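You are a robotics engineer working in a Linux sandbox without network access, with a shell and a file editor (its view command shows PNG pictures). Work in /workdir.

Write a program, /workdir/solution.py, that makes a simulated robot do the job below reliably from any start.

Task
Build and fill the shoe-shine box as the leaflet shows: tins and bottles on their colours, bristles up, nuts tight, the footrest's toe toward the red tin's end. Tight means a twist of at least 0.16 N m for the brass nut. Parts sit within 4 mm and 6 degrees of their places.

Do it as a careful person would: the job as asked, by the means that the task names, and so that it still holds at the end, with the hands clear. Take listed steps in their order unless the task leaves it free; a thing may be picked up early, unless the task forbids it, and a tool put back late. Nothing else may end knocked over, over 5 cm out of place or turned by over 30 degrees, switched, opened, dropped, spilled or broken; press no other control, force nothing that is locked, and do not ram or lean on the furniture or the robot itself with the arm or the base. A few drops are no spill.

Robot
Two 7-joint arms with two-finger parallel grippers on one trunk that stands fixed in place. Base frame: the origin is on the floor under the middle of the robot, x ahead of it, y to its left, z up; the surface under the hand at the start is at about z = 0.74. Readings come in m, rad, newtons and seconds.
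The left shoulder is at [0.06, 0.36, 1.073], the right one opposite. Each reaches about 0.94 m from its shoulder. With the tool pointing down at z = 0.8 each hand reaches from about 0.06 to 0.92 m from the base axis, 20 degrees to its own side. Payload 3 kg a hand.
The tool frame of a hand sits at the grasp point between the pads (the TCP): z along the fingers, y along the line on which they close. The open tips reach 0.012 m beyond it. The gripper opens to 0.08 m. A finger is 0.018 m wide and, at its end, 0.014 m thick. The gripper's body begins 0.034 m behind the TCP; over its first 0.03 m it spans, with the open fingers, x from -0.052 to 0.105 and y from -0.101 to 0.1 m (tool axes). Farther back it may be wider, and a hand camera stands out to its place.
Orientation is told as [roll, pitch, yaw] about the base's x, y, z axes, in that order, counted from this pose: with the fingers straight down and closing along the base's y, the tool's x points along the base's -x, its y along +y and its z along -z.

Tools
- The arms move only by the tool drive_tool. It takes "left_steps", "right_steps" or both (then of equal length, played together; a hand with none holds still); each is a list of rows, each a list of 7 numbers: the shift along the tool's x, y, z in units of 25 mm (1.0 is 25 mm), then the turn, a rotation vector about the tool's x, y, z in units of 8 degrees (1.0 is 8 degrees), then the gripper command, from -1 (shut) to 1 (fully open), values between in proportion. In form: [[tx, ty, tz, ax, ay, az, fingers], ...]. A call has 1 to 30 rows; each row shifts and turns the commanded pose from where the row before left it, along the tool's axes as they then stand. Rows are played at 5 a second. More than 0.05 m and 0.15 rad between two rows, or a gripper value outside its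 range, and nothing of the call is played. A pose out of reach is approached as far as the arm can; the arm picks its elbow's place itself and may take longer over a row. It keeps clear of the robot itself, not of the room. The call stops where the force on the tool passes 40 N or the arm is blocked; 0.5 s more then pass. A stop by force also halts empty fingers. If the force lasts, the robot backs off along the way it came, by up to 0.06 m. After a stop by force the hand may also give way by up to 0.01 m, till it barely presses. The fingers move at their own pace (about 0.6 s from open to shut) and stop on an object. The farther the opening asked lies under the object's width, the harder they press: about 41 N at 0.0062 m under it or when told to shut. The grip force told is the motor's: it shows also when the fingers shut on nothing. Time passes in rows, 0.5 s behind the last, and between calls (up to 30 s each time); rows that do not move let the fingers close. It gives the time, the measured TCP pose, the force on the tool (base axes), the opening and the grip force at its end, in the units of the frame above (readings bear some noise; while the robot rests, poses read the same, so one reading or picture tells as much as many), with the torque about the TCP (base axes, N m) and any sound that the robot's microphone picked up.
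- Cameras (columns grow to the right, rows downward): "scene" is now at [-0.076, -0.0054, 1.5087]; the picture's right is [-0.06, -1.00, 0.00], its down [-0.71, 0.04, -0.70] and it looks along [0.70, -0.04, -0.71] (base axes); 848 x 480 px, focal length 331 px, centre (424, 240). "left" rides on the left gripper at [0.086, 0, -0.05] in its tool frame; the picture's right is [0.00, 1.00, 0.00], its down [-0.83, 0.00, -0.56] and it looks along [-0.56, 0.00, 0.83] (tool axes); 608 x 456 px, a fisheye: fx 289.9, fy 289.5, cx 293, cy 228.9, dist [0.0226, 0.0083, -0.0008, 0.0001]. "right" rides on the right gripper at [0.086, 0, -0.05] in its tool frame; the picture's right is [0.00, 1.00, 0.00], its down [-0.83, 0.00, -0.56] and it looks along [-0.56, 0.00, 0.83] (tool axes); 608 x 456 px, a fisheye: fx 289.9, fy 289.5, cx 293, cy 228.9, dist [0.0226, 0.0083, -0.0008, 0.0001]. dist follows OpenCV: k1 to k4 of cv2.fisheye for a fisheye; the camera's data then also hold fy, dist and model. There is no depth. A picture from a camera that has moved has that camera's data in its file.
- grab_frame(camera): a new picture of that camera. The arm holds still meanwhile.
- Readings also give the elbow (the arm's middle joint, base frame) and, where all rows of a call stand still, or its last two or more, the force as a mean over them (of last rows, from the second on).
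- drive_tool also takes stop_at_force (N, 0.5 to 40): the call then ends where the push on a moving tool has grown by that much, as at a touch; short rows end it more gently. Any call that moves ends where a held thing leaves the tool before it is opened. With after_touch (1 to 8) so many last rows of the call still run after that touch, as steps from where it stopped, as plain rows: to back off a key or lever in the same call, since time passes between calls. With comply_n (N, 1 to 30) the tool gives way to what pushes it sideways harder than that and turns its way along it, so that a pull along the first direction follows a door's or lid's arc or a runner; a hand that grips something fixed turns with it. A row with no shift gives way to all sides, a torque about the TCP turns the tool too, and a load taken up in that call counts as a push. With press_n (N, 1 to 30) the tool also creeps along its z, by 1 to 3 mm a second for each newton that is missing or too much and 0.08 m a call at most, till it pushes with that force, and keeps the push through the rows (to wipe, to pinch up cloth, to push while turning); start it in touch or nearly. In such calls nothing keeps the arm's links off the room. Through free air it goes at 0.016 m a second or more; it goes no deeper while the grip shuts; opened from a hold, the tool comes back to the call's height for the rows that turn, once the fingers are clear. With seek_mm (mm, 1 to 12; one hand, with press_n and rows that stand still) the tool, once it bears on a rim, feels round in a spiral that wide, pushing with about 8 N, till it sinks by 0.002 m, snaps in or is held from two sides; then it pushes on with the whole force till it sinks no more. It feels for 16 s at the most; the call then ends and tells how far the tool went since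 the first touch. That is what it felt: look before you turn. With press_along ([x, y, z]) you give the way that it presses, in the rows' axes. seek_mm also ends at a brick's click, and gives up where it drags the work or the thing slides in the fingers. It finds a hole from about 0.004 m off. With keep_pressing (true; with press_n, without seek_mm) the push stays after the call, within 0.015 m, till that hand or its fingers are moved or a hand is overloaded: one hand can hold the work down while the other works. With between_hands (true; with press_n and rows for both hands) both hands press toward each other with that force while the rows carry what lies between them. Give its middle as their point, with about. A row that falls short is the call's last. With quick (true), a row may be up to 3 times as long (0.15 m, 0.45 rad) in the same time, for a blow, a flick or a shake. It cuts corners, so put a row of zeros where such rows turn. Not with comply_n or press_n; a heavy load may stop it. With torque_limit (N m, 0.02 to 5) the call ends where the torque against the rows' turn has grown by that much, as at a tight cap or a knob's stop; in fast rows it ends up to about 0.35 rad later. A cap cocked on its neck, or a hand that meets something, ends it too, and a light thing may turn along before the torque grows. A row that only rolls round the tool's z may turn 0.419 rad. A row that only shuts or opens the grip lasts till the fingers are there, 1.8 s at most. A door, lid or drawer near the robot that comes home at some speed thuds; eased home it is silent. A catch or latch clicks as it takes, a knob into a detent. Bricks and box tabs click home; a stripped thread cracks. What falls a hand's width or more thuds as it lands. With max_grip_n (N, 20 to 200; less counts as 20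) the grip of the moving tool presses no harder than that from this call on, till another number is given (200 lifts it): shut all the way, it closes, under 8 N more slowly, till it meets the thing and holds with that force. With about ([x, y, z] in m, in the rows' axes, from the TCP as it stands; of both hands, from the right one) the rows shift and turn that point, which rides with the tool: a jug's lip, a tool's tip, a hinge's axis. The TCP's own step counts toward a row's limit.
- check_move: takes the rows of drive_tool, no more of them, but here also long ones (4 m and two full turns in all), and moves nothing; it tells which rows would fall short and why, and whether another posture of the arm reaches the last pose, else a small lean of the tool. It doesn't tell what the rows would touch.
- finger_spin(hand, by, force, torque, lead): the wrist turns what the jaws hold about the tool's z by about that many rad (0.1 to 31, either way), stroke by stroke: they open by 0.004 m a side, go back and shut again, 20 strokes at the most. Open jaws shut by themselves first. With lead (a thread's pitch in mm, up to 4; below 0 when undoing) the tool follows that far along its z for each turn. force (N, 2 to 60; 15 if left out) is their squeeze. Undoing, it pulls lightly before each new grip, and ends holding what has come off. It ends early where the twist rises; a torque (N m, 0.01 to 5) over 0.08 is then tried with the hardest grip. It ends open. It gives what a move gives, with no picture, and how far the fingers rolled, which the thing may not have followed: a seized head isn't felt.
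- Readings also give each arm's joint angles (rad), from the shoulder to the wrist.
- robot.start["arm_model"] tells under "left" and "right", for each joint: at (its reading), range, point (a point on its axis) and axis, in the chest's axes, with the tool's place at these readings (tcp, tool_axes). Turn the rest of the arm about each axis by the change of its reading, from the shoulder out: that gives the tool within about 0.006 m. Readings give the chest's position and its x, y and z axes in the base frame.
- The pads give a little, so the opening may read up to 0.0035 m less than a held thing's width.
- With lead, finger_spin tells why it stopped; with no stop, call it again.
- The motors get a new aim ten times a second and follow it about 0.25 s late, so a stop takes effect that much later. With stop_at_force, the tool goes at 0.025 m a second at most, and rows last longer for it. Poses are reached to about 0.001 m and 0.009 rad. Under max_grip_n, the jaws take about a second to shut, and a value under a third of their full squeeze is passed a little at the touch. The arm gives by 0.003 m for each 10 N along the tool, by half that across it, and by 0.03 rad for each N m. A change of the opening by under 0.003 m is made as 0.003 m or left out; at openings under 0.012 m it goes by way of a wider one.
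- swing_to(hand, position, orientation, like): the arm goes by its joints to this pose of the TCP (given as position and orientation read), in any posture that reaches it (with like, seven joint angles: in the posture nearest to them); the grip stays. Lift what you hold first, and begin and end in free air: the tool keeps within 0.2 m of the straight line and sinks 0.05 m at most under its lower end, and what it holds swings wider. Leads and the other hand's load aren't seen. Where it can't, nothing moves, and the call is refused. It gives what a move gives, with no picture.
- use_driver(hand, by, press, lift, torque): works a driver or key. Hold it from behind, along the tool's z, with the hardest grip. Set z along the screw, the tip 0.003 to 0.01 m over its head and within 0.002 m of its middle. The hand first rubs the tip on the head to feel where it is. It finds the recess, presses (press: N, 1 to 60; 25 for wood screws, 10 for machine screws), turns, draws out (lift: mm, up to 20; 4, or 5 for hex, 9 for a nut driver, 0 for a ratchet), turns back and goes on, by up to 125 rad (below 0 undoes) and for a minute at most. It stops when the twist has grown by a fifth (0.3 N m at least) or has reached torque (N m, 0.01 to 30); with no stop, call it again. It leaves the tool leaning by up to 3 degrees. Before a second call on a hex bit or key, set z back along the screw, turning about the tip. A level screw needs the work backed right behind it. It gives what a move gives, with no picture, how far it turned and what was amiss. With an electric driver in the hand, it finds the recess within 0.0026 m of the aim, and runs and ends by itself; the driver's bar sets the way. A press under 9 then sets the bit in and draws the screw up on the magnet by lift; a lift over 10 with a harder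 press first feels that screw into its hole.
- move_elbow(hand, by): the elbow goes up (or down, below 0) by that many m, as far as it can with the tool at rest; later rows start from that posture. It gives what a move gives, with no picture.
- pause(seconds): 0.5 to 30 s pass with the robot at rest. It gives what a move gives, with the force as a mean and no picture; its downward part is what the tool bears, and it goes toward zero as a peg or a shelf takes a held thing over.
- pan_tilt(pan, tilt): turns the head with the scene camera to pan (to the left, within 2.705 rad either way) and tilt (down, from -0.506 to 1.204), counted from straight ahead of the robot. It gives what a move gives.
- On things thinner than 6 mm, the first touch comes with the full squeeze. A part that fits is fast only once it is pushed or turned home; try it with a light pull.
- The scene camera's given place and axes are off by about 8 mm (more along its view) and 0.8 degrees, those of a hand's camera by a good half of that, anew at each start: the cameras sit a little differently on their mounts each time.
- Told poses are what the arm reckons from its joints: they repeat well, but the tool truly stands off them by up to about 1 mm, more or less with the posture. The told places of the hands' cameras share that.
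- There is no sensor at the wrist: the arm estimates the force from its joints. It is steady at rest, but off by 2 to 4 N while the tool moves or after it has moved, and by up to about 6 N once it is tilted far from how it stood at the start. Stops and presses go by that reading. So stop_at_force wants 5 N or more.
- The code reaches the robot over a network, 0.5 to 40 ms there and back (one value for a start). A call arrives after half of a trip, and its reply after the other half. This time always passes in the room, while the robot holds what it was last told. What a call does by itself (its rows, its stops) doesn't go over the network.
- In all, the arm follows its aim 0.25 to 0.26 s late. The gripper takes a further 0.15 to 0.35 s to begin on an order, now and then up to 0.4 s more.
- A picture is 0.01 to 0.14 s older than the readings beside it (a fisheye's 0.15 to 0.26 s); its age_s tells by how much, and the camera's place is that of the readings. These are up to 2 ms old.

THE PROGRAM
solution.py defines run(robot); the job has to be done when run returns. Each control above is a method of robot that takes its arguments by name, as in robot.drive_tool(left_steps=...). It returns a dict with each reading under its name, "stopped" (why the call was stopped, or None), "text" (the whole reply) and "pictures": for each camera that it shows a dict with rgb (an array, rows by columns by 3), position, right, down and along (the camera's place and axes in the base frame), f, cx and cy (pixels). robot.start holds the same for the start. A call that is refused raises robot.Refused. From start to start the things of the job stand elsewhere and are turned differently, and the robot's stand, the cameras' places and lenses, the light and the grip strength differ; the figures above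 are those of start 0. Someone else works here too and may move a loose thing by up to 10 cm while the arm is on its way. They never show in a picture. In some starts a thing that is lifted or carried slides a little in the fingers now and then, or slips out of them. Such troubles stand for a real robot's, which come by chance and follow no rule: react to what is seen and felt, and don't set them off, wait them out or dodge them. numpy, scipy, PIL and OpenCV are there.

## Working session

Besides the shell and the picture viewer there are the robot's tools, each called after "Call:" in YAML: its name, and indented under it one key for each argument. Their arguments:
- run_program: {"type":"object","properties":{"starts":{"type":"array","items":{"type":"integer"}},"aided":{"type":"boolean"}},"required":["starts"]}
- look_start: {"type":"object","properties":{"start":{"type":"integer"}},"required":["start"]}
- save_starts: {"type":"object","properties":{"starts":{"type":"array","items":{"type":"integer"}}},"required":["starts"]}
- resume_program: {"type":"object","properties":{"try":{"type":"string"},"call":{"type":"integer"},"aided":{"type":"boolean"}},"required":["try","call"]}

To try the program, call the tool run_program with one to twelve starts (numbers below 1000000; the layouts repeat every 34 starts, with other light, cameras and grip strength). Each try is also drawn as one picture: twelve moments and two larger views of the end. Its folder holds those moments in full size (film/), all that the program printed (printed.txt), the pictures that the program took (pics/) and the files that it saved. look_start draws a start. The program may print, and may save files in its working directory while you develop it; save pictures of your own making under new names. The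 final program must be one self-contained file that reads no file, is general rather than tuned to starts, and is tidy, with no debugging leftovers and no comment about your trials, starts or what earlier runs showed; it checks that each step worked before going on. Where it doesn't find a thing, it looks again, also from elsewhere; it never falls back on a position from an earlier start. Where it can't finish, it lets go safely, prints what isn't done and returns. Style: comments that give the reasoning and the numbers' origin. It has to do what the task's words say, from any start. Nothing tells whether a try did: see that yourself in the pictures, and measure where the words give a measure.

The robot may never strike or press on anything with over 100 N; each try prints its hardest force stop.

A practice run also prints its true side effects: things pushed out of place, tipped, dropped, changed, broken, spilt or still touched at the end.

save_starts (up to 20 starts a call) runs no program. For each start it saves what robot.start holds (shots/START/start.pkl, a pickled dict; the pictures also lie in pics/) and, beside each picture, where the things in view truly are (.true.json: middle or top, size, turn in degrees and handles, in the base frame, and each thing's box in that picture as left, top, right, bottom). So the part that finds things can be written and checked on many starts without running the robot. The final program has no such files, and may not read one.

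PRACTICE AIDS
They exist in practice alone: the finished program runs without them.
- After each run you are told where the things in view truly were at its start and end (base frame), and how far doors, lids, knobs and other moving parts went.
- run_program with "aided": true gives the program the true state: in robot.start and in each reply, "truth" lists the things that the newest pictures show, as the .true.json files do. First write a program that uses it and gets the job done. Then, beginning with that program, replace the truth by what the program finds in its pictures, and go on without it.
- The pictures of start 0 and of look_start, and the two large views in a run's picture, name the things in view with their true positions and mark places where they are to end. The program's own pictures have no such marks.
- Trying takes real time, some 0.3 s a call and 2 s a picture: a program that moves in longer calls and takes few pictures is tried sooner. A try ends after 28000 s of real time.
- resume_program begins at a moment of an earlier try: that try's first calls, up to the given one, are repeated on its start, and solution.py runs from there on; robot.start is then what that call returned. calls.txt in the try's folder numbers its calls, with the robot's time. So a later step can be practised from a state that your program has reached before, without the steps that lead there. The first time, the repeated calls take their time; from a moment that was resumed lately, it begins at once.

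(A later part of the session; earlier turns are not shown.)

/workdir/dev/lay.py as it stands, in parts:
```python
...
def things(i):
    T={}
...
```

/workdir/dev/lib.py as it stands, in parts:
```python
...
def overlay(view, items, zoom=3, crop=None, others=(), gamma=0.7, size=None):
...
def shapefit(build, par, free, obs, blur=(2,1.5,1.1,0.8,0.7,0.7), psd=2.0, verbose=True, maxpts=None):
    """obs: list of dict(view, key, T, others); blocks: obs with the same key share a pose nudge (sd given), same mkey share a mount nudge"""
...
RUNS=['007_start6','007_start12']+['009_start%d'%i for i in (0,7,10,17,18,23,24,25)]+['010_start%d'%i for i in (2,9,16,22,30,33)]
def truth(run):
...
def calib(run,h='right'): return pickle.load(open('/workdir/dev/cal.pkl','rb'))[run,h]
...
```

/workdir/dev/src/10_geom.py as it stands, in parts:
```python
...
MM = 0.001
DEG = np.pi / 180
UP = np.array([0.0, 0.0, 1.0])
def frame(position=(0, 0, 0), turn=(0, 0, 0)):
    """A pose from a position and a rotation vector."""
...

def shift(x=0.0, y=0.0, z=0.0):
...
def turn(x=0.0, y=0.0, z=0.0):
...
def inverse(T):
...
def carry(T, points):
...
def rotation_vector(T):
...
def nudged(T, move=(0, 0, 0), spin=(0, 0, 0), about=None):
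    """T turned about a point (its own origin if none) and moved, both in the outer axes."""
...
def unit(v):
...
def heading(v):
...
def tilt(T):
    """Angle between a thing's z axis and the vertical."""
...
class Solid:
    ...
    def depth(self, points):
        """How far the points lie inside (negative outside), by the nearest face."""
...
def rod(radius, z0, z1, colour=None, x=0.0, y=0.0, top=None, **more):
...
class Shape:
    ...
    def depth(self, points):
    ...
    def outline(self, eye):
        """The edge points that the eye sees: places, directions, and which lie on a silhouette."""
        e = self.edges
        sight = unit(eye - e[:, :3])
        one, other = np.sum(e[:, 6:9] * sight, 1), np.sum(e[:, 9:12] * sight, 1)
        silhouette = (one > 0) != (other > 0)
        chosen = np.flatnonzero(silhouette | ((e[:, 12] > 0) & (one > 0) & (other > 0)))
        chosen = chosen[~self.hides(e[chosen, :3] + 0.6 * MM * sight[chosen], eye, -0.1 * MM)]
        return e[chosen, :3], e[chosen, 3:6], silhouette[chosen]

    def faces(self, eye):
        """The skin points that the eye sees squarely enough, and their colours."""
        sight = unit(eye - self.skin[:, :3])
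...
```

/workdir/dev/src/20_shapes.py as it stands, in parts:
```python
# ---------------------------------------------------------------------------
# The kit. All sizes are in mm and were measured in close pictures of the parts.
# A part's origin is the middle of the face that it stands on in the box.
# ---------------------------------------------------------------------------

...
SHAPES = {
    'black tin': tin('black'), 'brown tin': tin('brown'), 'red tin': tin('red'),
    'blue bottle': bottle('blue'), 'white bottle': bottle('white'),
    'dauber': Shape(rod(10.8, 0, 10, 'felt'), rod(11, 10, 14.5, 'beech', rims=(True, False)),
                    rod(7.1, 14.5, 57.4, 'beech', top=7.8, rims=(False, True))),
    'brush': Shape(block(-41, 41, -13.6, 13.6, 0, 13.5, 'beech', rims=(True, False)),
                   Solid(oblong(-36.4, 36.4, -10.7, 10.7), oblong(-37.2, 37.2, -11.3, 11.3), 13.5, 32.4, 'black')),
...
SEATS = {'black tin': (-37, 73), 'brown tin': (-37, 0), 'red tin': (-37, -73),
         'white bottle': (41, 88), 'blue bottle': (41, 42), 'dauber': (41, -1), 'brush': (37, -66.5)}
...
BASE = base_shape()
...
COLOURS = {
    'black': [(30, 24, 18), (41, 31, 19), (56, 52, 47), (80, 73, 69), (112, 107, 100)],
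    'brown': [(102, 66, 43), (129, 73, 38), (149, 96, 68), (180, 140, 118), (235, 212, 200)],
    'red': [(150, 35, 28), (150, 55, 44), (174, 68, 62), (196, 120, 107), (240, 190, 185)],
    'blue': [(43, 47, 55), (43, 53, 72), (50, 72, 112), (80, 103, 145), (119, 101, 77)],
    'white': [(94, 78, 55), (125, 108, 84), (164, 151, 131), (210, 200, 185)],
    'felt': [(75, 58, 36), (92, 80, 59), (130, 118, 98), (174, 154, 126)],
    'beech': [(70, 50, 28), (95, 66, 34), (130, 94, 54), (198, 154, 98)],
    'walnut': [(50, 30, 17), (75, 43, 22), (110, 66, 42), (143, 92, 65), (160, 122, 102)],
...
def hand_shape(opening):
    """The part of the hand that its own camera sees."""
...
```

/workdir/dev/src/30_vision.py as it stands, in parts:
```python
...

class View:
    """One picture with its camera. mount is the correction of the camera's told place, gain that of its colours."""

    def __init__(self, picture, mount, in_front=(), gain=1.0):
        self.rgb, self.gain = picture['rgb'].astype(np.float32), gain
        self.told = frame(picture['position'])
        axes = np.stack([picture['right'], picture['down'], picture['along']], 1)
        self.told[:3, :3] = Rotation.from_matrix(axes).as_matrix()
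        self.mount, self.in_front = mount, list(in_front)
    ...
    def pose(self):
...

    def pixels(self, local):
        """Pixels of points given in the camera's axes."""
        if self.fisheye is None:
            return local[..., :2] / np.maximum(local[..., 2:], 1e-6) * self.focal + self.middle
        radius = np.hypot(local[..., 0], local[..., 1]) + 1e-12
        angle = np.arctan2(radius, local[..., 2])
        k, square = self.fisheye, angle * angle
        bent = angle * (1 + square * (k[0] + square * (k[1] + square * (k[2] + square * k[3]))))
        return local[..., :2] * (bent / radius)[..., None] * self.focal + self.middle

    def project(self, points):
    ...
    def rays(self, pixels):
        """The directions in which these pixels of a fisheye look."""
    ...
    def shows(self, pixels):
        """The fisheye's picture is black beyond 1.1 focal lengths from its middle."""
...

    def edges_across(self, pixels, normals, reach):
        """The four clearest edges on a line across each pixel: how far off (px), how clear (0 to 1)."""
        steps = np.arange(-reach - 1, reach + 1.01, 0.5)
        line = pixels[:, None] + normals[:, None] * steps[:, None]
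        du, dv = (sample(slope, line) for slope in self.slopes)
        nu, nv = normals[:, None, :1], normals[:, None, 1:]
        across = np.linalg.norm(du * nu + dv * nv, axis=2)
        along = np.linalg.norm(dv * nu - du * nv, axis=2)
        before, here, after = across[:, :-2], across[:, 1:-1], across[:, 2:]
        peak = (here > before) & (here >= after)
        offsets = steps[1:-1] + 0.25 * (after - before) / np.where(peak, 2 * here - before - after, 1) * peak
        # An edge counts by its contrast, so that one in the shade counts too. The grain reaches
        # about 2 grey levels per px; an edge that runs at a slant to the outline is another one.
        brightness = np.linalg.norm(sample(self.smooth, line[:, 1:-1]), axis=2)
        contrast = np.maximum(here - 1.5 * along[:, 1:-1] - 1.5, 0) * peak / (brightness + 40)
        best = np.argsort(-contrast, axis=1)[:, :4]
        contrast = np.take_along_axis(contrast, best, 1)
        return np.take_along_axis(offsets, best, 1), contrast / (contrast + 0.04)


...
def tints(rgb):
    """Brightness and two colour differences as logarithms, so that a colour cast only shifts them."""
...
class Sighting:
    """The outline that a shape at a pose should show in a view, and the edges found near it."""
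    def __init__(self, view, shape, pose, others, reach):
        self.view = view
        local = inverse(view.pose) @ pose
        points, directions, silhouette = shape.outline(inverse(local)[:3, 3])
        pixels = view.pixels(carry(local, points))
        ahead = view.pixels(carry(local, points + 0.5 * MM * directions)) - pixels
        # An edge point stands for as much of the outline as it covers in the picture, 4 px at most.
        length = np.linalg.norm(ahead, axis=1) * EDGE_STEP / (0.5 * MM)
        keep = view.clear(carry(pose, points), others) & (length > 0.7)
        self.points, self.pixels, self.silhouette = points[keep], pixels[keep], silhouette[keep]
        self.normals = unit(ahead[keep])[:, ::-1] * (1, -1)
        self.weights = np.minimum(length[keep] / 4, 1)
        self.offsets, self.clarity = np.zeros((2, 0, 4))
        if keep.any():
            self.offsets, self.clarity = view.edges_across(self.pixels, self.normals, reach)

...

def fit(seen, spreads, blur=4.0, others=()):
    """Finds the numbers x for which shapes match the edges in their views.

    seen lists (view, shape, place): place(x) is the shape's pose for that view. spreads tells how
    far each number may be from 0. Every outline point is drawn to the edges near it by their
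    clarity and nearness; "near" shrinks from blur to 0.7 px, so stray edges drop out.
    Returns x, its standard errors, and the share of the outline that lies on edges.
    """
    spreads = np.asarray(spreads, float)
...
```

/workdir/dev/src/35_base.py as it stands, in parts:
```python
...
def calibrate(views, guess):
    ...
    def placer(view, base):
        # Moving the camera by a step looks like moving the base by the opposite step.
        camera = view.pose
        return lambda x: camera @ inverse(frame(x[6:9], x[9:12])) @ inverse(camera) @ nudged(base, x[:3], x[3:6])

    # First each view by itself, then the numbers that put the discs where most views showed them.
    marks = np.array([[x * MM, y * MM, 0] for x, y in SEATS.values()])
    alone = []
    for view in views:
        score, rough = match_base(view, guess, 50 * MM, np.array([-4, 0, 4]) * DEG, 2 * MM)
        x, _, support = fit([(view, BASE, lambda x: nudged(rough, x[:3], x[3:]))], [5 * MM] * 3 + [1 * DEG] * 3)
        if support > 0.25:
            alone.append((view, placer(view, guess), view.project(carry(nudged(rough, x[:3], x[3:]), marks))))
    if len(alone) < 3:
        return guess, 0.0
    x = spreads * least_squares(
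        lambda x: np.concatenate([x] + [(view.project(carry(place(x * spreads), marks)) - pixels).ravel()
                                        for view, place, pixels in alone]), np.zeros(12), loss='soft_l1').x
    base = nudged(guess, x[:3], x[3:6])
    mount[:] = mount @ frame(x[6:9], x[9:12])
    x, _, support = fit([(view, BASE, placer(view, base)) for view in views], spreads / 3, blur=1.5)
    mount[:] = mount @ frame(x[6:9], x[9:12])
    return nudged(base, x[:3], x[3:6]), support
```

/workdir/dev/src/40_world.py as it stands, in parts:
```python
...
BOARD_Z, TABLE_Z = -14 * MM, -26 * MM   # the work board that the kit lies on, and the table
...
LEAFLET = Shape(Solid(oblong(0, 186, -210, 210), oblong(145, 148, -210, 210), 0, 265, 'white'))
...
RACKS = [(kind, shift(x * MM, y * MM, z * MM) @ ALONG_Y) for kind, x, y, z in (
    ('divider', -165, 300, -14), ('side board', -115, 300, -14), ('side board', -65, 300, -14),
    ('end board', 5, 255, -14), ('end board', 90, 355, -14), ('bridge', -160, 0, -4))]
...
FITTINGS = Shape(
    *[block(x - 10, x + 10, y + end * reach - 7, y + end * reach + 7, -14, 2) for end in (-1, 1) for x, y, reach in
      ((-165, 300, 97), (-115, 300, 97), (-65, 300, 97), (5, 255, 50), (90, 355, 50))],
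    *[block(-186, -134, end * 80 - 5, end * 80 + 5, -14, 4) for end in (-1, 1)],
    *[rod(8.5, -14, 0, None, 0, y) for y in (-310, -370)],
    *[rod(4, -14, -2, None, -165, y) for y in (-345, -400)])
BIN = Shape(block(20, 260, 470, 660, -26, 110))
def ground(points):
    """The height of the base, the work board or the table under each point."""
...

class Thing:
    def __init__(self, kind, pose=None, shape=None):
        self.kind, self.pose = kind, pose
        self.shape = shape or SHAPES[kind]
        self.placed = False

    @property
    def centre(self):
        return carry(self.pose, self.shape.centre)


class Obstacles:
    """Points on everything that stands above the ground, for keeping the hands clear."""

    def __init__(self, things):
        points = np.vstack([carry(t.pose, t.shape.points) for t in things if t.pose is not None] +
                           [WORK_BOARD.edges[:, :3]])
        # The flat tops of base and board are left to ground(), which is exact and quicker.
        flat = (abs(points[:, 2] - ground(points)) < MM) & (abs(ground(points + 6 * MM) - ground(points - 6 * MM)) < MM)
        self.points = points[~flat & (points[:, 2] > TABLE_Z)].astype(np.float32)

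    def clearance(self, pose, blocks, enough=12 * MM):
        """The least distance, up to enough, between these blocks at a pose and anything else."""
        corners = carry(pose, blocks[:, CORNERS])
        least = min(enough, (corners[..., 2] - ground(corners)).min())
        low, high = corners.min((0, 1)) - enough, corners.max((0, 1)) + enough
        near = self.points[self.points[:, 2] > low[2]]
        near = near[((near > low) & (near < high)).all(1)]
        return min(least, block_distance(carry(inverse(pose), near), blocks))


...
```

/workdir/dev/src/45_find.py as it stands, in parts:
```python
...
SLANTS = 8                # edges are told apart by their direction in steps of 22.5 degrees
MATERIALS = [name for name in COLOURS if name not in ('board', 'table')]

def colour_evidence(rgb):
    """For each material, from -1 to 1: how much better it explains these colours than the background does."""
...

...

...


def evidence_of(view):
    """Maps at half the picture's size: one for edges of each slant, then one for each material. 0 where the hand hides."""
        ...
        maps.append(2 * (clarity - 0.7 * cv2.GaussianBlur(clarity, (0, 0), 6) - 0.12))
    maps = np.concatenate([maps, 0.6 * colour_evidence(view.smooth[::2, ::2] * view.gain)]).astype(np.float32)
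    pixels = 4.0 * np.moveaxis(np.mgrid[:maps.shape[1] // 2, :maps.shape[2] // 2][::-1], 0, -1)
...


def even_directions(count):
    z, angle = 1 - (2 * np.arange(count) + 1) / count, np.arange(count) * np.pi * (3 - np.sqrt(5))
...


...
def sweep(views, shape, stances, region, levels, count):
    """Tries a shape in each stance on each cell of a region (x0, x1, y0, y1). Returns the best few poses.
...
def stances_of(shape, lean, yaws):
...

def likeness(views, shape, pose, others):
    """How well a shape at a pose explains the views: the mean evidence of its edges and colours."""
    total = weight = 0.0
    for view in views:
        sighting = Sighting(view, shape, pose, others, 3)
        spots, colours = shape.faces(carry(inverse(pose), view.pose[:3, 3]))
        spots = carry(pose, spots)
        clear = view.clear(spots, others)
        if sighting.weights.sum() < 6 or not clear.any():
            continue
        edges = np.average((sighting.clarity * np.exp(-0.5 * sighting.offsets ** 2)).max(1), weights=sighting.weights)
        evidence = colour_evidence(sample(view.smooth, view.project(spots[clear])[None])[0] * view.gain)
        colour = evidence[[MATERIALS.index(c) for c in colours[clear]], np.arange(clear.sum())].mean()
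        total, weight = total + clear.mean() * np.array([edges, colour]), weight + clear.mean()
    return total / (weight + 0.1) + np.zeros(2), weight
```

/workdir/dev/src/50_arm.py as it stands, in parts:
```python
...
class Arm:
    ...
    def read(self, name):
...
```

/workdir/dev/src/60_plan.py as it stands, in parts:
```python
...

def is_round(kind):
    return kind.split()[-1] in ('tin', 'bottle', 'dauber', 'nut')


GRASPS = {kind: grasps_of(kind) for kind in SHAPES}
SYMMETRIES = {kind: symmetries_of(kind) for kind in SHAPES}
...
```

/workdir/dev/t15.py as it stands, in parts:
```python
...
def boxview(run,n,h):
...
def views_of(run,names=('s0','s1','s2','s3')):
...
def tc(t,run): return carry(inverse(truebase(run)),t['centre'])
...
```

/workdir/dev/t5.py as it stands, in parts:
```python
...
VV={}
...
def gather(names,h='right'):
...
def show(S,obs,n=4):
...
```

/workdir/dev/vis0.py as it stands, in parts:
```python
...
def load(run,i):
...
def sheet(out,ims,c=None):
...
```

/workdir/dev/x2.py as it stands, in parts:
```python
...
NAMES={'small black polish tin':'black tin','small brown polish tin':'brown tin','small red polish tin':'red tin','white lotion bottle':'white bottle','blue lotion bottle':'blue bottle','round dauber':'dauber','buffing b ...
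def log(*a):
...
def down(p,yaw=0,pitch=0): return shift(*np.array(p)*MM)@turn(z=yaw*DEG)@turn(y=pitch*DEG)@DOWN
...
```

```bash
cd /workdir/dev; cat > t16.py <<'E'
from t15 import *
ims=[]
for run,kind in (('009_start0','dauber'),('010_start30','dauber'),('009_start7','dauber'),('010_start16','white bottle'),('007_start12','white bottle'),('009_start18','white bottle'),('010_start22','brush'),('007_start12','footrest')):
    V=views_of(run); c=dict(pickle.load(open(f'/tmp/c_{run}.pkl','rb')))[kind]; c=[q for q in c if q[5]<.0095][0]; P=c[-1]; S=SHAPES[kind]
    print(run,kind,c[:8],carry(P,S.centre)*1000,[tc(t,run)*1000 for t in truth(run) if NAMES[t['name']]==kind])
    V.sort(key=lambda v:-Sighting(v,S,P,(),2).weights.sum())
    ims+=[overlay(v,[(S,P)],size=(320,260)) for v in V[:2]]
sheet('/tmp/a.png',ims,4)
E
python3 t16.py | sed 's/np.float64//g' | cut -c1-260
```

```text
009_start0 dauber ((0.3285864437726453), array([0.289, 0.098]), (3.5), 90, 0, (0.008819140931691463), (88.63838258732392), (-0.0026015564674451708)) [ 175.252 -257.42   -17.034] [array([ 184., -257.,  -16.])]
010_start30 dauber ((0.24597302635848434), array([ 0.309, -0.157]), (3.0), 90, 0, (0.008712733248205505), (86.10171760440312), (-0.0021370652917223967)) [ 183.462 -228.601  -15.322] [array([ 192., -227.,  -16.])]
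009_start7 dauber ((0.4560309702189765), array([0.362, 0.236]), (2.830985915492958), 90, 0, (0.0016392436581684833), (93.51136682883765), (-0.00166257050192474)) [ 196.67  -331.871  -17.49 ] [array([ 196., -332.,  -16.])]
010_start16 white bottle ((0.6147444578140068), array([0.379, 0.59 ]), (2.142857142857143), 90, 1, (0.002520573861967754), (85.56245274548397), (0.006296118507509671)) [ 170.1   -168.259    9.076] [array([ 172., -167.,    8.])]
007_start12 white bottle ((0.6536423055532379), array([0.413, 0.602]), (2.4230769230769234), 30, 0, (0.0034996967171633422), (37.70042738536672), (-0.0003101584465199231)) [ 170.93  -170.327   12.491] [array([ 173., -169.,   10.])]
009_start18 white bottle ((0.6388629015368679), array([0.374, 0.661]), (2.737525632262474), 30, 0, (0.002482214680091314), (34.65171106757394), (-0.0016651311891436801)) [ 167.292 -215.542   11.717] [array([ 169., -215.,   10.])]
010_start22 brush ((0.5431847713886416), array([0.347, 0.489]), (3.992424242424242), 20, 0, (0.004508643167609695), (15.634079736740471), (-0.004173482383514034)) [ -94.796 -450.635   -4.392] [array([ -94., -450.,    0.])]
007_start12 footrest ((0.2407814543190932), array([ 0.419, -0.445]), (3.0), 0, 0, (0.001997385902789872), (2.330765663514275), (-0.0007096759939249388)) [  71.402 -434.904    8.214] [array([  73., -434.,    9.])]
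```

View /tmp/a.png

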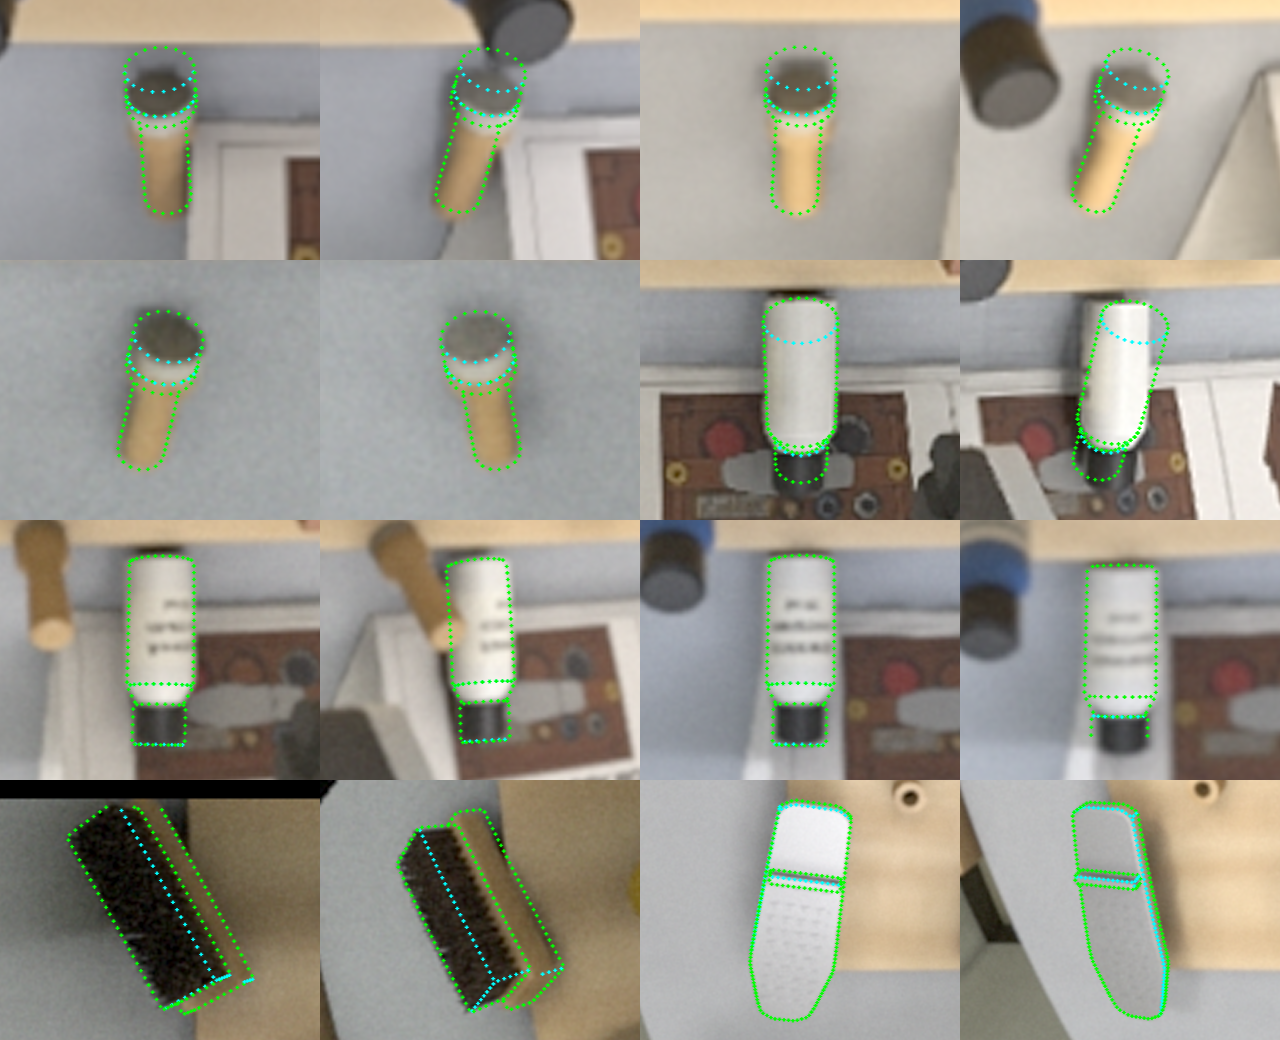

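```bash
cd /workdir/dev; cat > t17.py <<'E'
from t5 import *
from t15 import boxview, tc
obs=gather(('dauber',))
for run in RUNS:
    for t in truth(run):
        if NAMES[t['name']]=='dauber' and t['tilt']>0:
            c=[q for q in dict(pickle.load(open(f'/tmp/c_{run}.pkl','rb')))['dauber'] if q[5]<.0095][0]; P=c[-1]
            P=frame(tc(t,run)-carry(P,SHAPES['dauber'].centre)+(0,0,-.001))@P; P=calib(run)[0]@P
            obs+=[dict(view=v,T=P,key=(run,'d'),sd=[.001,.001,.0007,.03,.03,.03],others=[],run=run,ly=1) for v in VV[run,'right'][:4]]
build=lambda r0,z1,r1,z2,z3,r2,r3,z4:Shape(rod(r0,0,z1),rod(r1,z1,z2,rims=(True,False)),rod(r1,z2,z3,top=r2,rims=(False,False)),rod(r2,z3,z4,top=r3,rims=(False,True)))
par=dict(r0=10.8,z1=10,r1=11,z2=18,z3=25,r2=7.1,r3=7.8,z4=57.4)
par=shapefit(build,par,list(par),obs,blur=(1.2,.9,.7,.6,.5,.5))
S=build(**par)
sheet('/tmp/a.png',[cv2.resize(i,(330,280)) for i in show(S,[o for o in obs if 'ly' in o],4)+show(S,[o for o in obs if 'ly' not in o],4)],4)
E
python3 t17.py
```

```text
support 0.366 r0=10.79(0.07) z1=8.42(0.17) r1=11.02(0.06) z2=12.13(0.23) z3=22.83(0.50) r2=7.21(0.08) r3=7.82(0.06) z4=56.03(0.13)
```

View /tmp/a.png

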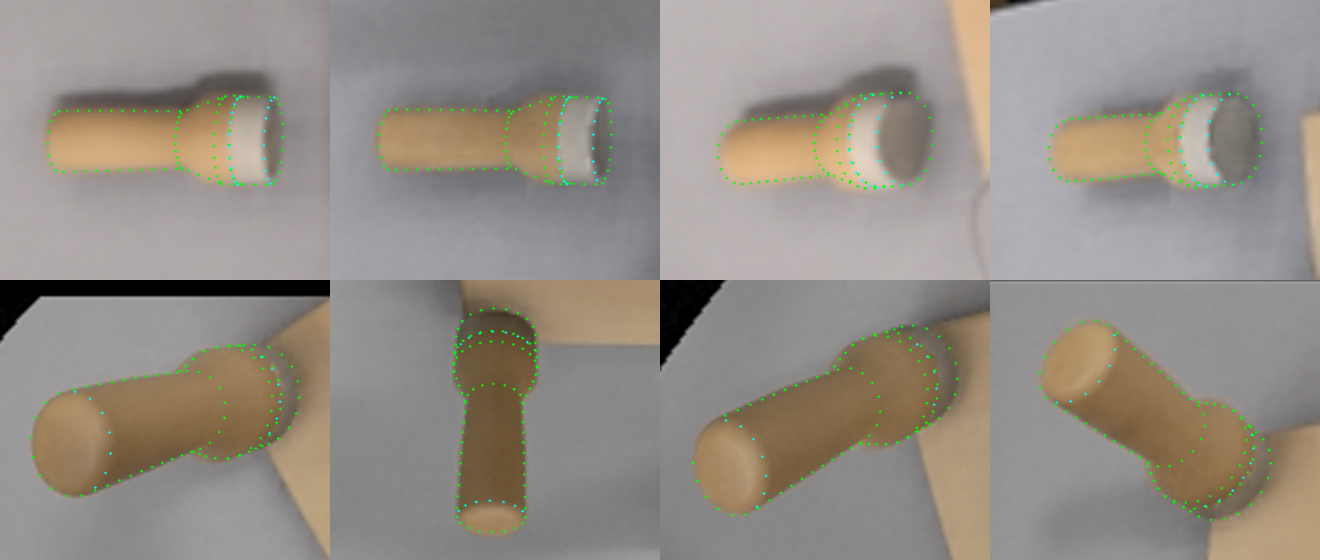

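```bash
cd /workdir/dev; python3 - <<'E'
s=open('src/20_shapes.py').read()
a=s.index("    'dauber': Shape("); b=s.index("    'brush': Shape(")
s=s[:a]+'''    'dauber': Shape(rod(10.8, 0, 8.5, 'felt'), rod(11, 8.5, 12.2, 'beech', rims=(True, False)),
                    rod(11, 12.2, 22.8, 'beech', top=7.2, rims=(False, False)),
                    rod(7.2, 22.8, 56.4, 'beech', top=7.8, rims=(False, True))),
'''+s[b:]
s=s.replace("'felt': [(75, 58, 36), (92, 80, 59), (130, 118, 98), (174, 154, 126)]","'felt': [(75, 58, 36), (92, 84, 68), (130, 120, 102), (175, 165, 148)]")
s=s.replace("(164, 151, 131), (210, 200, 185)]","(164, 151, 131), (225, 220, 210)]")
s=s.replace("(130, 94, 54), (198, 154, 98)]","(130, 94, 54), (198, 154, 98), (205, 168, 120)]")
open('src/20_shapes.py','w').write(s)

s=open('src/10_geom.py').read()
s=s.replace('''        chosen = np.flatnonzero(silhouette | ((e[:, 12] > 0) & (one > 0) & (other > 0)))
''','''        chosen = np.flatnonzero(silhouette | ((e[:, 12] > 0) & (one > 0) & (other > 0)))
        # Where a solid merges into the next, a line of sight just past its rim meets that one: no edge shows.
        aside = unit(np.cross(e[chosen, 3:6], sight[chosen]))
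        aside *= np.sign(np.sum(aside * (e[chosen, 6:9] + e[chosen, 9:12]), 1))[:, None]
        chosen = chosen[(e[chosen, 12] > 0) | (self.depth(e[chosen, :3] + 0.3 * MM * aside - 1.5 * MM * sight[chosen]) < 0)]
''')
open('src/10_geom.py','w').write(s)

s=open('src/30_vision.py').read()
a=s.index("def fit(")
s=s[:a]+'''def fit(seen, spreads, others=(), wide=False):
    """Finds the numbers x for which shapes match the edges in their views.

    seen lists (view, shape, place): place(x) is the shape's pose for that view. spreads tells how
    far each number may be from 0. Every outline point is drawn to the edges near it by their
    clarity and nearness; "near" shrinks to 0.7 px, so stray edges drop out. That finds its way from
    about 5 px off; a wide fit starts from the best of many guesses and finds it from 16 px.
    Returns x and the share of the outline that lies on edges.
    """
    spreads = np.asarray(spreads, float)
    backs = [inverse(view.pose) for view, _, _ in seen]
    x = np.zeros(len(spreads))
    for near, reach in ((1.8, 16), (1.8, 6), (1.1, 4), (0.7, 3)) if wide else ((2.5, 7), (1.3, 4), (0.7, 3)):
        sightings = [Sighting(view, shape, place(x * spreads), others, reach) for view, shape, place in seen]

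        def moved(x):
            return np.concatenate([s.moved(back @ place(x * spreads)) for s, back, (_, _, place) in zip(sightings, backs, seen)])

        offsets = np.vstack([s.offsets for s in sightings])
        clarity = np.vstack([s.clarity for s in sightings])
        # Neighbouring points share their errors, so about four of them count as one measurement.
        weights = np.concatenate([s.weights for s in sightings]) / 4
        if weights.sum() < 2:
            return np.zeros(len(x)), 0.0
        slopes = np.stack([moved(x + 0.01 * step) / 0.01 for step in np.eye(len(x))], 1)

        def pulls(change, near):
            return clarity * np.exp(-0.5 * ((offsets - (slopes @ change)[:, None]) / near) ** 2)

        change = np.zeros(len(x))
        if reach > 10:
            guesses = np.random.default_rng(0).normal(size=(900, len(x))) * np.linspace(0, 1.7, 900)[:, None] ** 0.5
            change = max(guesses, key=lambda guess: weights @ np.log(pulls(guess, near).sum(1) + 0.25) - guess @ guess / 2)
        for _ in range(12):
            pull = pulls(change, near)
            pull *= (weights / near ** 2 / (pull.sum(1) + 0.25))[:, None]
            normal = slopes.T @ (slopes * pull.sum(1)[:, None]) + np.eye(len(x))
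            change = np.linalg.solve(normal, slopes.T @ (pull * offsets).sum(1) - x)
        x = x + change
    return x * spreads, np.average(pulls(change, 1.0).max(1), weights=weights)


def fitted(views, shape, pose, spreads, others=(), wide=False, axes=np.eye(4)):
    """A shape's pose as the views show it, and its support.

    spreads are three shifts (mm) and three turns (degrees) about its centre, along the given axes.
    """
    pivot = axes.copy()
    pivot[:3, 3] = carry(pose, shape.centre)
    local = inverse(pivot) @ pose

    def place(x):
        return pivot @ frame(x[:3], x[3:]) @ local

    x, support = fit([(view, shape, place) for view in views], np.multiply(spreads, [MM] * 3 + [DEG] * 3), others, wide)
    return place(x), support
'''
s=s.replace('''    def edges_across(self, pixels, normals, reach):
        """The four clearest edges on a line across each pixel: how far off (px), how clear (0 to 1)."""''','''    def edges_across(self, pixels, normals, reach):
        """The clearest edges on a line across each pixel: how far off (px), how clear (0 to 1)."""''')
s=s.replace("best = np.argsort(-contrast, axis=1)[:, :4]","best = np.argsort(-contrast, axis=1)[:, :EDGES_KEPT]").replace("np.zeros((2, 0, 4))","np.zeros((2, 0, EDGES_KEPT))")
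s=s.replace("class View:","EDGES_KEPT = 5\n\n\nclass View:",1).replace("# ---------------------------------------------------------------------------\n\n\nEDGES_KEPT","# ---------------------------------------------------------------------------\n\nEDGES_KEPT")
s=s.replace('''    def pixels(self, local):''','''    @functools.cached_property
    def evidence(self):
        return evidence_of(self)

    def pixels(self, local):''')
open('src/30_vision.py','w').write(s)

s=open('src/35_base.py').read()
s=s.replace('''        x, _, support = fit([(view, BASE, lambda x: nudged(rough, x[:3], x[3:]))], [5 * MM] * 3 + [1 * DEG] * 3)
        if support > 0.25:
            alone.append((view, placer(view, guess), view.project(carry(nudged(rough, x[:3], x[3:]), marks))))''','''        pose, support = fitted([view], BASE, rough, (4, 4, 5, 1, 1, 1), wide=True)
        if support > 0.25:
            alone.append((view, placer(view, guess), view.project(carry(pose, marks))))''')
s=s.replace("score, rough = match_base","_, rough = match_base").replace("x, _, support = fit([(view, BASE, placer(view, base)) for view in views], spreads / 3, blur=1.5)","x, support = fit([(view, BASE, placer(view, base)) for view in views], spreads / 3)")
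open('src/35_base.py','w').write(s)

s=open('src/45_find.py').read()
a=s.index("def colour_evidence"); b=s.index("def evidence_of")
s=s[:a]+'''def colour_evidence(rgb, heights):
    """For each material, from -1 to 1: how much better it explains these colours than the ground behind them does."""
    seen = tints(rgb)

    def density(name, spread):
        misses = (seen[..., None, :] - tints(np.array(COLOURS[name]))) / np.float32(spread)
        return np.exp(-0.5 * np.sum(misses * misses, -1)).mean(-1) / np.prod(spread)

    # The spreads are those measured on the parts, and on the evenly coloured board and table. The
    # cap keeps a part that has the ground's own colour from counting as absent.
    parts = {name: density(name, (0.28, 0.11, 0.15)) for name in MATERIALS}
    behind = np.select([heights > BOARD_Z, heights > TABLE_Z], [parts['walnut'], density('board', (0.18, 0.045, 0.07))],
                       density('table', (0.15, 0.04, 0.05)))
    background = np.minimum(0.6 * behind, 45) + 0.3 * np.mean(list(parts.values()), 0)
    return np.stack([np.tanh(0.5 * np.log((parts[name] + 0.5) / (background + 2))) for name in MATERIALS])


'''+s[b:]
a=s.index("    maps = np.concatenate([maps, 0.6"); b=s.index("def even_directions")
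s=s[:a]+'''    eye, rays = view.pose[:3, 3], view.rays(2.0 * np.moveaxis(np.indices(maps[0].shape)[::-1], 0, -1))
    heights = ground(eye + rays * (BOARD_Z - eye[2]) / np.minimum(rays[..., 2:], -0.1))
    maps = np.concatenate([maps, 0.6 * colour_evidence(view.smooth[::2, ::2] * view.gain, heights)]).astype(np.float32)
    clear = view.clear(eye + 0.3 * rays[::2, ::2].reshape(-1, 3)).reshape(rays[::2, ::2].shape[:2])
    return maps * cv2.erode(np.kron(clear, np.ones((2, 2), np.float32)), np.ones((3, 3)), borderValue=0)


'''+s[b:]
a=s.index("def likeness")
s=s[:a]+'''def likeness(views, shape, pose, others):
    """How well a shape at a pose explains the views, and how much of it they show (1 for all of it in one view).

    A part that is there gives 0.4 to 0.9, bare ground about 0.
    """
    total = shown = 0.0
    for view in views:
        spots, colours = shape.faces(carry(inverse(pose), view.pose[:3, 3]))
        spots = carry(pose, spots)
        clear = view.clear(spots, others)
        sighting = Sighting(view, shape, pose, others, 3)
        if clear.any() and sighting.weights.sum() > 6:
            edges = np.average((sighting.clarity * np.exp(-0.5 * sighting.offsets ** 2)).max(1), weights=sighting.weights)
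            u, v = np.round(view.project(spots[clear]) / 2).astype(int).T
            colour = view.evidence[[SLANTS + MATERIALS.index(name) for name in colours[clear]], v, u].mean()
            total, shown = total + clear.mean() * (edges + 0.7 * colour), shown + clear.mean()
    return total / (shown + 0.1), shown
'''
open('src/45_find.py','w').write(s)
E
cat > t18.py <<'E'
from lib import *
def logged(f):
    d=pickle.load(open(f,'rb')); v=View.__new__(View); v.__dict__.update(d['view']); v.rgb=v.rgb.astype(np.float32); v.gain=getattr(v,'gain',1.0)
    v.smooth=cv2.GaussianBlur(v.rgb,(0,0),.7); v.slopes=[cv2.Sobel(v.smooth,cv2.CV_32F,*a,scale=1/8) for a in ((1,0),(0,1))]
    v.in_front=[(hand_shape(d['gap']),d['tool'])]; return v,d
if __name__=='__main__':
  for f in sorted(glob.glob(f'/workdir/runs/{sys.argv[1]}/v_*.pkl'))[:int(sys.argv[2])]:
    if 'pre' in f: continue
    v,d=logged(f); oth=[(SHAPES[k],T) for k,T in d['things']]; t0=time.time()
    P,s=fitted([v],BASE,np.eye(4),(4,4,.7,.12,.12,1),oth,wide=True); t1=time.time()-t0
    Q,s2=fitted([v],BASE,np.eye(4),(1,1,.7,.12,.12,.2),oth)
    print(f.split('/')[-1][2:-4].ljust(24),(P[:3,3]*1000).round(1),(rotation_vector(P)/DEG).round(2),'%.2f %.1fs'%(s,t1),'|',(Q[:3,3]*1000).round(1),'%.2f'%s2)
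E
export OMP_NUM_THREADS=1; python3 t18.py 012_start1 46 | tail -28
```

```text
009_blacktin_done        [ 0. -0. -0.] [ 0.   -0.01  0.01] 0.54 0.1s | [ 0. -0. -0.] 0.54
011_brush_hover          [ 0.  -0.1 -0.1] [-0.08 -0.05 -0.  ] 0.39 0.1s | [ 0.  -0.  -0.1] 0.39
012_brush_stuck          [-0.  -0.  -0.2] [-0.13 -0.01  0.02] 0.38 0.1s | [-0.  -0.  -0.2] 0.38
013_brush_done           [-1.8 -0.7 -0.5] [ 0.18 -0.27 -0.77] 0.43 0.1s | [-1.8 -0.7 -0.5] 0.44
015_dauber_hover         [-3. -2. -1.] [ 0.25 -0.08 -0.71] 0.41 0.1s | [-1.  -0.2 -0.6] 0.28
016_dauber_stuck         [-1.1 -2.6 -0.6] [-0.12 -0.12  0.28] 0.30 0.1s | [-1.3 -0.6 -1. ] 0.29
017_dauber_done          [-2.  -0.9 -0.2] [ 0.24 -0.38 -1.02] 0.45 0.1s | [-2.  -0.9 -0.3] 0.45
019_bluebottle_hover     [-3.4 -0.4 -2. ] [ 0.16 -0.03 -0.65] 0.45 0.1s | [-2.6 -0.5 -1.9] 0.36
020_bluebottle_stuck     [-3.2 -0.5 -1. ] [ 0.2   0.02 -0.6 ] 0.43 0.1s | [-0.9 -1.1 -0.1] 0.32
021_bluebottle_done      [-1.3 -0.3 -0.3] [ 0.17 -0.28 -0.62] 0.49 0.1s | [-1.3 -0.3 -0.4] 0.49
023_whitebottle_hover    [-4.5 -2.   1.5] [ 0.08 -0.16 -0.19] 0.43 0.1s | [-3.7 -0.2  0.6] 0.25
024_whitebottle_stuck    [-5.3 -1.3  0.8] [ 0.04 -0.02 -0.3 ] 0.40 0.1s | [-2.2  0.  -0.2] 0.16
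025_whitebottle_done     [-2.5 -1.7  1.5] [ 0.13 -0.27 -0.5 ] 0.48 0.1s | [-2.5 -1.7  1.5] 0.48
027_divider_hover        [-2.3 -1.  -1.5] [ 0.07 -0.23 -0.89] 0.44 0.1s | [-2.3 -1.  -1.6] 0.44
028_divider_done         [-1.8 -1.3 -0.9] [ 0.11 -0.17 -0.99] 0.48 0.1s | [-1.8 -1.3 -0.9] 0.48
030_sideboard_hover      [-2.  -0.6 -0.6] [ 0.14 -0.33 -0.69] 0.40 0.1s | [-0.2 -0.5 -0.2] 0.32
031_sideboard_stuck      [-2.  -0.3 -0.5] [ 0.09 -0.3  -0.6 ] 0.43 0.1s | [-2.  -0.3 -0.5] 0.43
032_sideboard_done       [-1.6 -0.6 -0.5] [ 0.19 -0.31 -0.7 ] 0.46 0.1s | [-1.6 -0.6 -0.5] 0.46
034_sideboard_hover      [-3.3 -0.2  0.3] [-0.02  0.03 -0.47] 0.42 0.1s | [-3.2 -0.2  0.2] 0.42
035_sideboard_stuck      [-3.  -0.3  0.4] [ 0.03  0.03 -0.58] 0.42 0.1s | [-2.9 -0.3  0.3] 0.42
036_sideboard_done       [-3.   0.1  0.6] [ 0.03  0.09 -0.4 ] 0.40 0.1s | [-3.   0.   0.6] 0.40
038_endboard_hover       [-1.6 -1.4  1.1] [-0.08 -0.11 -1.09] 0.49 0.1s | [-1.6 -1.2  1. ] 0.47
039_endboard_stuck       [-2.  -1.5  1. ] [-0.07 -0.07 -1.16] 0.48 0.1s | [-2.1 -1.4  0.8] 0.46
040_endboard_done        [-2.6 -0.5  0.9] [-0.04 -0.05 -0.51] 0.37 0.1s | [-2.5 -0.4  0.8] 0.37
042_endboard_hover       [-1.  -2.  -2.5] [ 0.1  -0.04 -0.69] 0.50 0.1s | [-1.  -1.9 -2.5] 0.49
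043_endboard_stuck       [-3.1 -0.4 -0.4] [ 0.07 -0.   -0.45] 0.47 0.1s | [-3.1 -0.4 -0.4] 0.47
044_endboard_done        [-3.2  0.8  1.4] [ 0.03  0.02 -0.67] 0.48 0.1s | [-3.1  0.8  1.3] 0.48
046_nut_hover            [-6.7  0.2 -0. ] [-0.06  0.07 -0.44] 0.46 0.1s | [-6.7  0.2  0. ] 0.47
```

```bash
cd /workdir/dev; python3 - <<'E'
s=open('src/40_world.py').read()
a=s.index("class Thing:"); b=s.index("class Obstacles:")
s=s[:a]+'''class Thing:
    """A part or a fixture. pose is None while it is lost; place is where it sits in the box, once it does."""

    def __init__(self, kind, pose=None, shape=None):
        self.kind, self.pose, self.place = kind, pose, None
        self.shape = shape or SHAPES[kind]
        self.last_seen = None
        self.sure = False   # just confirmed from several sides

    @property
    def centre(self):
        return carry(self.pose, self.shape.centre)

    def lose(self):
        self.last_seen, self.pose, self.place = self.centre, None, None


'''+s[b:]
open('src/40_world.py','w').write(s)
s=open('src/30_vision.py').read()
s=s.replace("normal(size=(900, len(x))) * np.linspace(0, 1.7, 900)","normal(size=(2000, len(x))) * np.linspace(0, 1.7, 2000)")
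open('src/30_vision.py','w').write(s)
E
cat > src/47_scene.py <<'E'
# ---------------------------------------------------------------------------
# The scene: what the pictures have shown of every part
# ---------------------------------------------------------------------------

FOUND, DOUBTFUL = 0.36, 0.2   # likeness from which a part counts as found, and under which as gone

# How a part may lie about, as turns about its x axis in degrees: upright, over the work board's
# edge or against the leaflet, on its side, upside down. The footrest tips over its row of pegs.
LEANS = {'tin': (0, 24, 90, 180), 'bottle': (0, 32, 55, 90), 'dauber': (0, 40, 70, 94), 'nut': (0, 24, 90, 180),
         'brush': (0, 22, 90, 180), 'footrest': (0, 52, -52, 180), 'bridge': (0, 90, 180),
         'divider': (0, 45, 90), 'board': (0, 45, 90)}


def is_round(kind):
    return kind.split()[-1] in ('tin', 'bottle', 'dauber', 'nut')


def around(point, reach):
    return point[0] - reach, point[0] + reach, point[1] - reach, point[1] + reach


def is_level(pose):
    return tilt(pose) < 1 * DEG


class Scene:
    def __init__(self):
        self.base = Thing('base', np.eye(4), BASE)
        self.leaflet = Thing('leaflet', None, LEAFLET)
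        self.fixtures = [self.base, self.leaflet, Thing('fittings', np.eye(4), FITTINGS), Thing('bin', np.eye(4), BIN)]
        self.things = [Thing(kind) for kind in (*SEATS, 'nut', 'nut', 'footrest', *[kind for kind, _ in RACKS])]

    def obstacles(self, *without):
        return Obstacles([t for t in self.fixtures + self.things if t not in without])

    def others(self, *without):
        """What may hide a part."""
        return [(t.shape, t.pose) for t in [self.base, *self.things] if t.pose is not None and t not in without]

    @property
    def lost(self):
        return [t for t in self.things if t.pose is None]

    def find_leaflet(self, views):
        """The leaflet stands behind the box, facing the robot. Returns whether it was found."""
        stances = stances_of(LEAFLET, np.eye(4), np.arange(-9, 10) * DEG)
        poses = sweep(views, LEAFLET, stances, (0.2, 0.34, -0.12, 0.12), lambda points: [TABLE_Z], 6)
        fits = [fitted(views, LEAFLET, pose, (4, 4, 1, 0.1, 0.1, 1), self.others()) for pose in poses]
        self.leaflet.pose, support = max(fits, key=lambda found: found[1], default=(None, 0))
        return support > 0.2

    def track_base(self, views):
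        """The base is loose and slides under a few newtons, with all that is in it."""
        old = self.base.pose
        level = frame(old[:3, 3] * (1, 1, 0), (0, 0, heading(old[:, 0])))
        fits = [fitted(views, BASE, level, spreads, self.others(self.base), wide)
                for spreads, wide in (((1, 1, 0.7, 0.12, 0.12, 0.2), False), ((4, 4, 0.7, 0.12, 0.12, 1), True))]
        pose, support = fits[int(fits[1][1] > fits[0][1] + 0.02)]
        if support > 0.2:
            self.base.pose = pose
            for thing in self.things:
                if thing.place:
                    thing.pose = pose @ inverse(old) @ thing.pose
        return support

    def refit(self, thing, views, wide=False):
        """Corrects a part's pose by the views. Returns its likeness, or None if they show too little of it."""
        others = self.others(thing)
        if thing.place:
            spreads = (1.2, 1.2, 1, 0.7, 0.7, 0.7)
        else:
            spreads = (3, 3, 0.7, 0.3, 0.3, 2) if is_level(thing.pose) else (3, 3, 2, 4, 4, 4)
        pose, _ = fitted(views, thing.shape, thing.pose, spreads, others, wide)
        score, shown = likeness(views, thing.shape, pose, others)
        if shown < 0.4:
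            return None
        if score > DOUBTFUL:
            thing.pose = pose
        return score

    def misfit(self, shape, pose, without):
        """How far (m) a pose sinks into something, or floats above everything."""
        points = carry(pose, shape.points)
        depth = (ground(points) - points[:, 2]).max()
        touch = depth
        for other in self.fixtures + self.things:
            if other.pose is not None and other is not without:
                if np.linalg.norm(other.centre - carry(pose, shape.centre)) < shape.radius + other.shape.radius:
                    into = other.shape.depth(carry(inverse(other.pose), points)).max()
                    # Pins, sockets and racks reach into the parts that they hold.
                    depth, touch = max(depth, into * (other.kind != 'fittings')), max(touch, into)
        return max(depth, -touch)

    def sightings(self, thing, views, region):
        """Poses in a region that look like this part."""
        shape, others = thing.shape, self.others(thing)
        # What falls into the filled box comes to lie on the parts there.
        heaps = [0.012, 0.024, 0.036] if any(t.place for t in self.things) else []

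        def levels(points):
            heights = np.unique(ground(points))
            return [*heights, *heaps] if heights.max() == 0 else heights

        poses = [pose for kind, pose in RACKS if kind == thing.kind]
        for lean in LEANS[thing.kind.split()[-1]]:
            # The far end of a part moves by 7 mm from one stance to the next.
            radius = shape.radius * (abs(np.sin(lean * DEG)) if is_round(thing.kind) else 1)
            yaws = np.linspace(0, 2 * np.pi, max(1, int(2 * np.pi * radius / (7 * MM))), endpoint=False)
            poses += sweep(views, shape, stances_of(shape, turn(x=lean * DEG), yaws), region, levels, 4)
        for pose in poses:
            pose, _ = fitted(views, shape, pose, (3, 3, 3, 7, 7, 4), others)
            if tilt(pose) < 7 * DEG:
                # A part that nearly stands does stand; knowing so makes its place more exact.
                pose = nudged(pose, spin=np.cross(pose[:3, 2], UP), about=carry(pose, shape.centre))
                above = pose[2, 3] + shape.low[2] - ground(pose[:3, 3])
                pose = shift(z=-above * (abs(above) < 4 * MM)) @ pose
                pose, _ = fitted(views, shape, pose, (2, 2, 0.7, 0.3, 0.3, 2), others)
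            yield pose

    def search(self, things, views, region):
        """Gives lost parts the poses that explain the views best, the clearest first."""

        def merit(thing, pose):
            score, shown = likeness(views, thing.shape, pose, self.others(thing))
            # Up to 3 mm of misfit are within the errors. One view alone does not tell a part's height.
            return score - 0.04 * max(self.misfit(thing.shape, pose, thing) / MM - 3, 0) - 0.3 * max(1.5 - shown, 0)

        poses = {}
        for thing in things:
            if thing.kind not in poses:
                poses[thing.kind] = list(self.sightings(thing, views, region))
        queue = [[merit(thing, pose), thing, pose] for thing in things for pose in poses[thing.kind]]
        while queue := sorted((entry for entry in queue if entry[1].pose is None and entry[0] > FOUND), key=lambda entry: -entry[0]):
            score, thing, pose = queue[0]
            # Parts found meanwhile may have taken its room.
            queue[0][0] = merit(thing, pose)
            if queue[0][0] > score - 0.01:
                thing.pose, thing.sure = pose, True
E
python3 - <<'E'
s=open('/workdir/dev/src/60_plan.py').read()
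s=s.replace('''def is_round(kind):
    return kind.split()[-1] in ('tin', 'bottle', 'dauber', 'nut')


''','')
open('/workdir/dev/src/60_plan.py','w').write(s)
E
cat > t19.py <<'E'
from t15 import *
ims=[]
for run in RUNS[int(sys.argv[1])::2]:
    t0=time.time(); V=views_of(run); sc=Scene(); g=V[0].gain
    C=[boxview(run,'right_c%d'%i,'right') for i in range(4)]+[boxview(run,'left_c%d'%i,'left') for i in range(4)]
    for v in C: v.gain=g
    for t,(k,P) in zip(sc.things[10:],RACKS): t.pose=P
    ok=sc.find_leaflet(C); L=sc.leaflet.pose; sup=fitted(C,LEAFLET,L,(1,1,1,.1,.1,.1),sc.others())[1]; t1=time.time()-t0
    ims+=[cv2.resize(overlay(C[i],[(LEAFLET,L)],crop=(0,150,608,456),zoom=1),(400,200)) for i in (2,5)]
    sc.search(sc.lost,V,(-.245,.21,-.57,-.1)); out=''
    for t in sc.things[:10]:
        if t.pose is None: out+=f' {t.kind}:LOST'; continue
        d,tt=min((np.linalg.norm(tc(u,run)-t.centre-(0,0,.001)),u['tilt']) for u in truth(run) if NAMES[u['name']]==t.kind)
        l=likeness(V,t.shape,t.pose,sc.others(t))[0]
        if d>.0035 or abs(tt-tilt(t.pose)/DEG)>4 or l<.5: out+=' %s: d%.0f t%.0f/%.0f l%.2f'%(t.kind,d*1000,tilt(t.pose)/DEG,tt,l)
    print(run,'%.0f %.0fs'%(t1,time.time()-t0),'leaf',(L[:2,3]*1000).round(),'%.1f %.2f'%(heading(L[:,0])/DEG,sup),out,flush=True)
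    pickle.dump(([(t.kind,t.pose) for t in sc.things],L),open(f'/tmp/s_{run}.pkl','wb'))
sheet(f'/tmp/a{sys.argv[1]}.png',ims,4)
E
export OMP_NUM_THREADS=1 OPENBLAS_NUM_THREADS=1; (timeout 560 python3 t19.py 0 > /tmp/o0.txt 2>&1 &  timeout 560 python3 t19.py 1 > /tmp/o1.txt 2>&1; wait); cat /tmp/o0.txt /tmp/o1.txt
```

```text
007_start6 4 37s leaf [ 174. -127.] 2.6 0.64 
009_start0 4 35s leaf [181. -38.] -2.0 0.69 
009_start10 4 32s leaf [174.  21.] 4.6 0.72  red tin: d190 t179/0 l0.64
009_start18 4 32s leaf [189. -14.] -3.5 0.61 
009_start24 4 31s leaf [156.  17.] 1.3 0.72 
010_start2 4 30s leaf [187.  74.] -4.7 0.72 
010_start16 4 30s leaf [188. -41.] -1.6 0.62 
010_start30 4 32s leaf [160.  38.] 1.4 0.69  red tin: d208 t177/0 l0.59
007_start12 4 36s leaf [179.   1.] -0.2 0.62  red tin: d123 t171/0 l0.67
009_start7 4 35s leaf [184.  57.] 8.1 0.72 
009_start17 4 32s leaf [179.  78.] -1.0 0.72  red tin: d157 t179/0 l0.65
009_start23 4 31s leaf [179.  94.] 5.7 0.71 
009_start25 4 31s leaf [182.  41.] 0.9 0.69  brown tin: d113 t175/0 l0.71 red tin: d204 t175/0 l0.70 nut: d2 t12/0 l0.83 nut: d2 t12/0 l0.83
010_start9 4 32s leaf [184. -26.] -4.8 0.71  red tin: d272 t179/26 l0.62
010_start22 4 33s leaf [186.  90.] 4.0 0.72  brush: d2 t27/19 l0.56
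010_start33 4 32s leaf [187.  32.] 2.2 0.67  white bottle: d5 t90/90 l0.82 brush: d7 t17/0 l0.59
```

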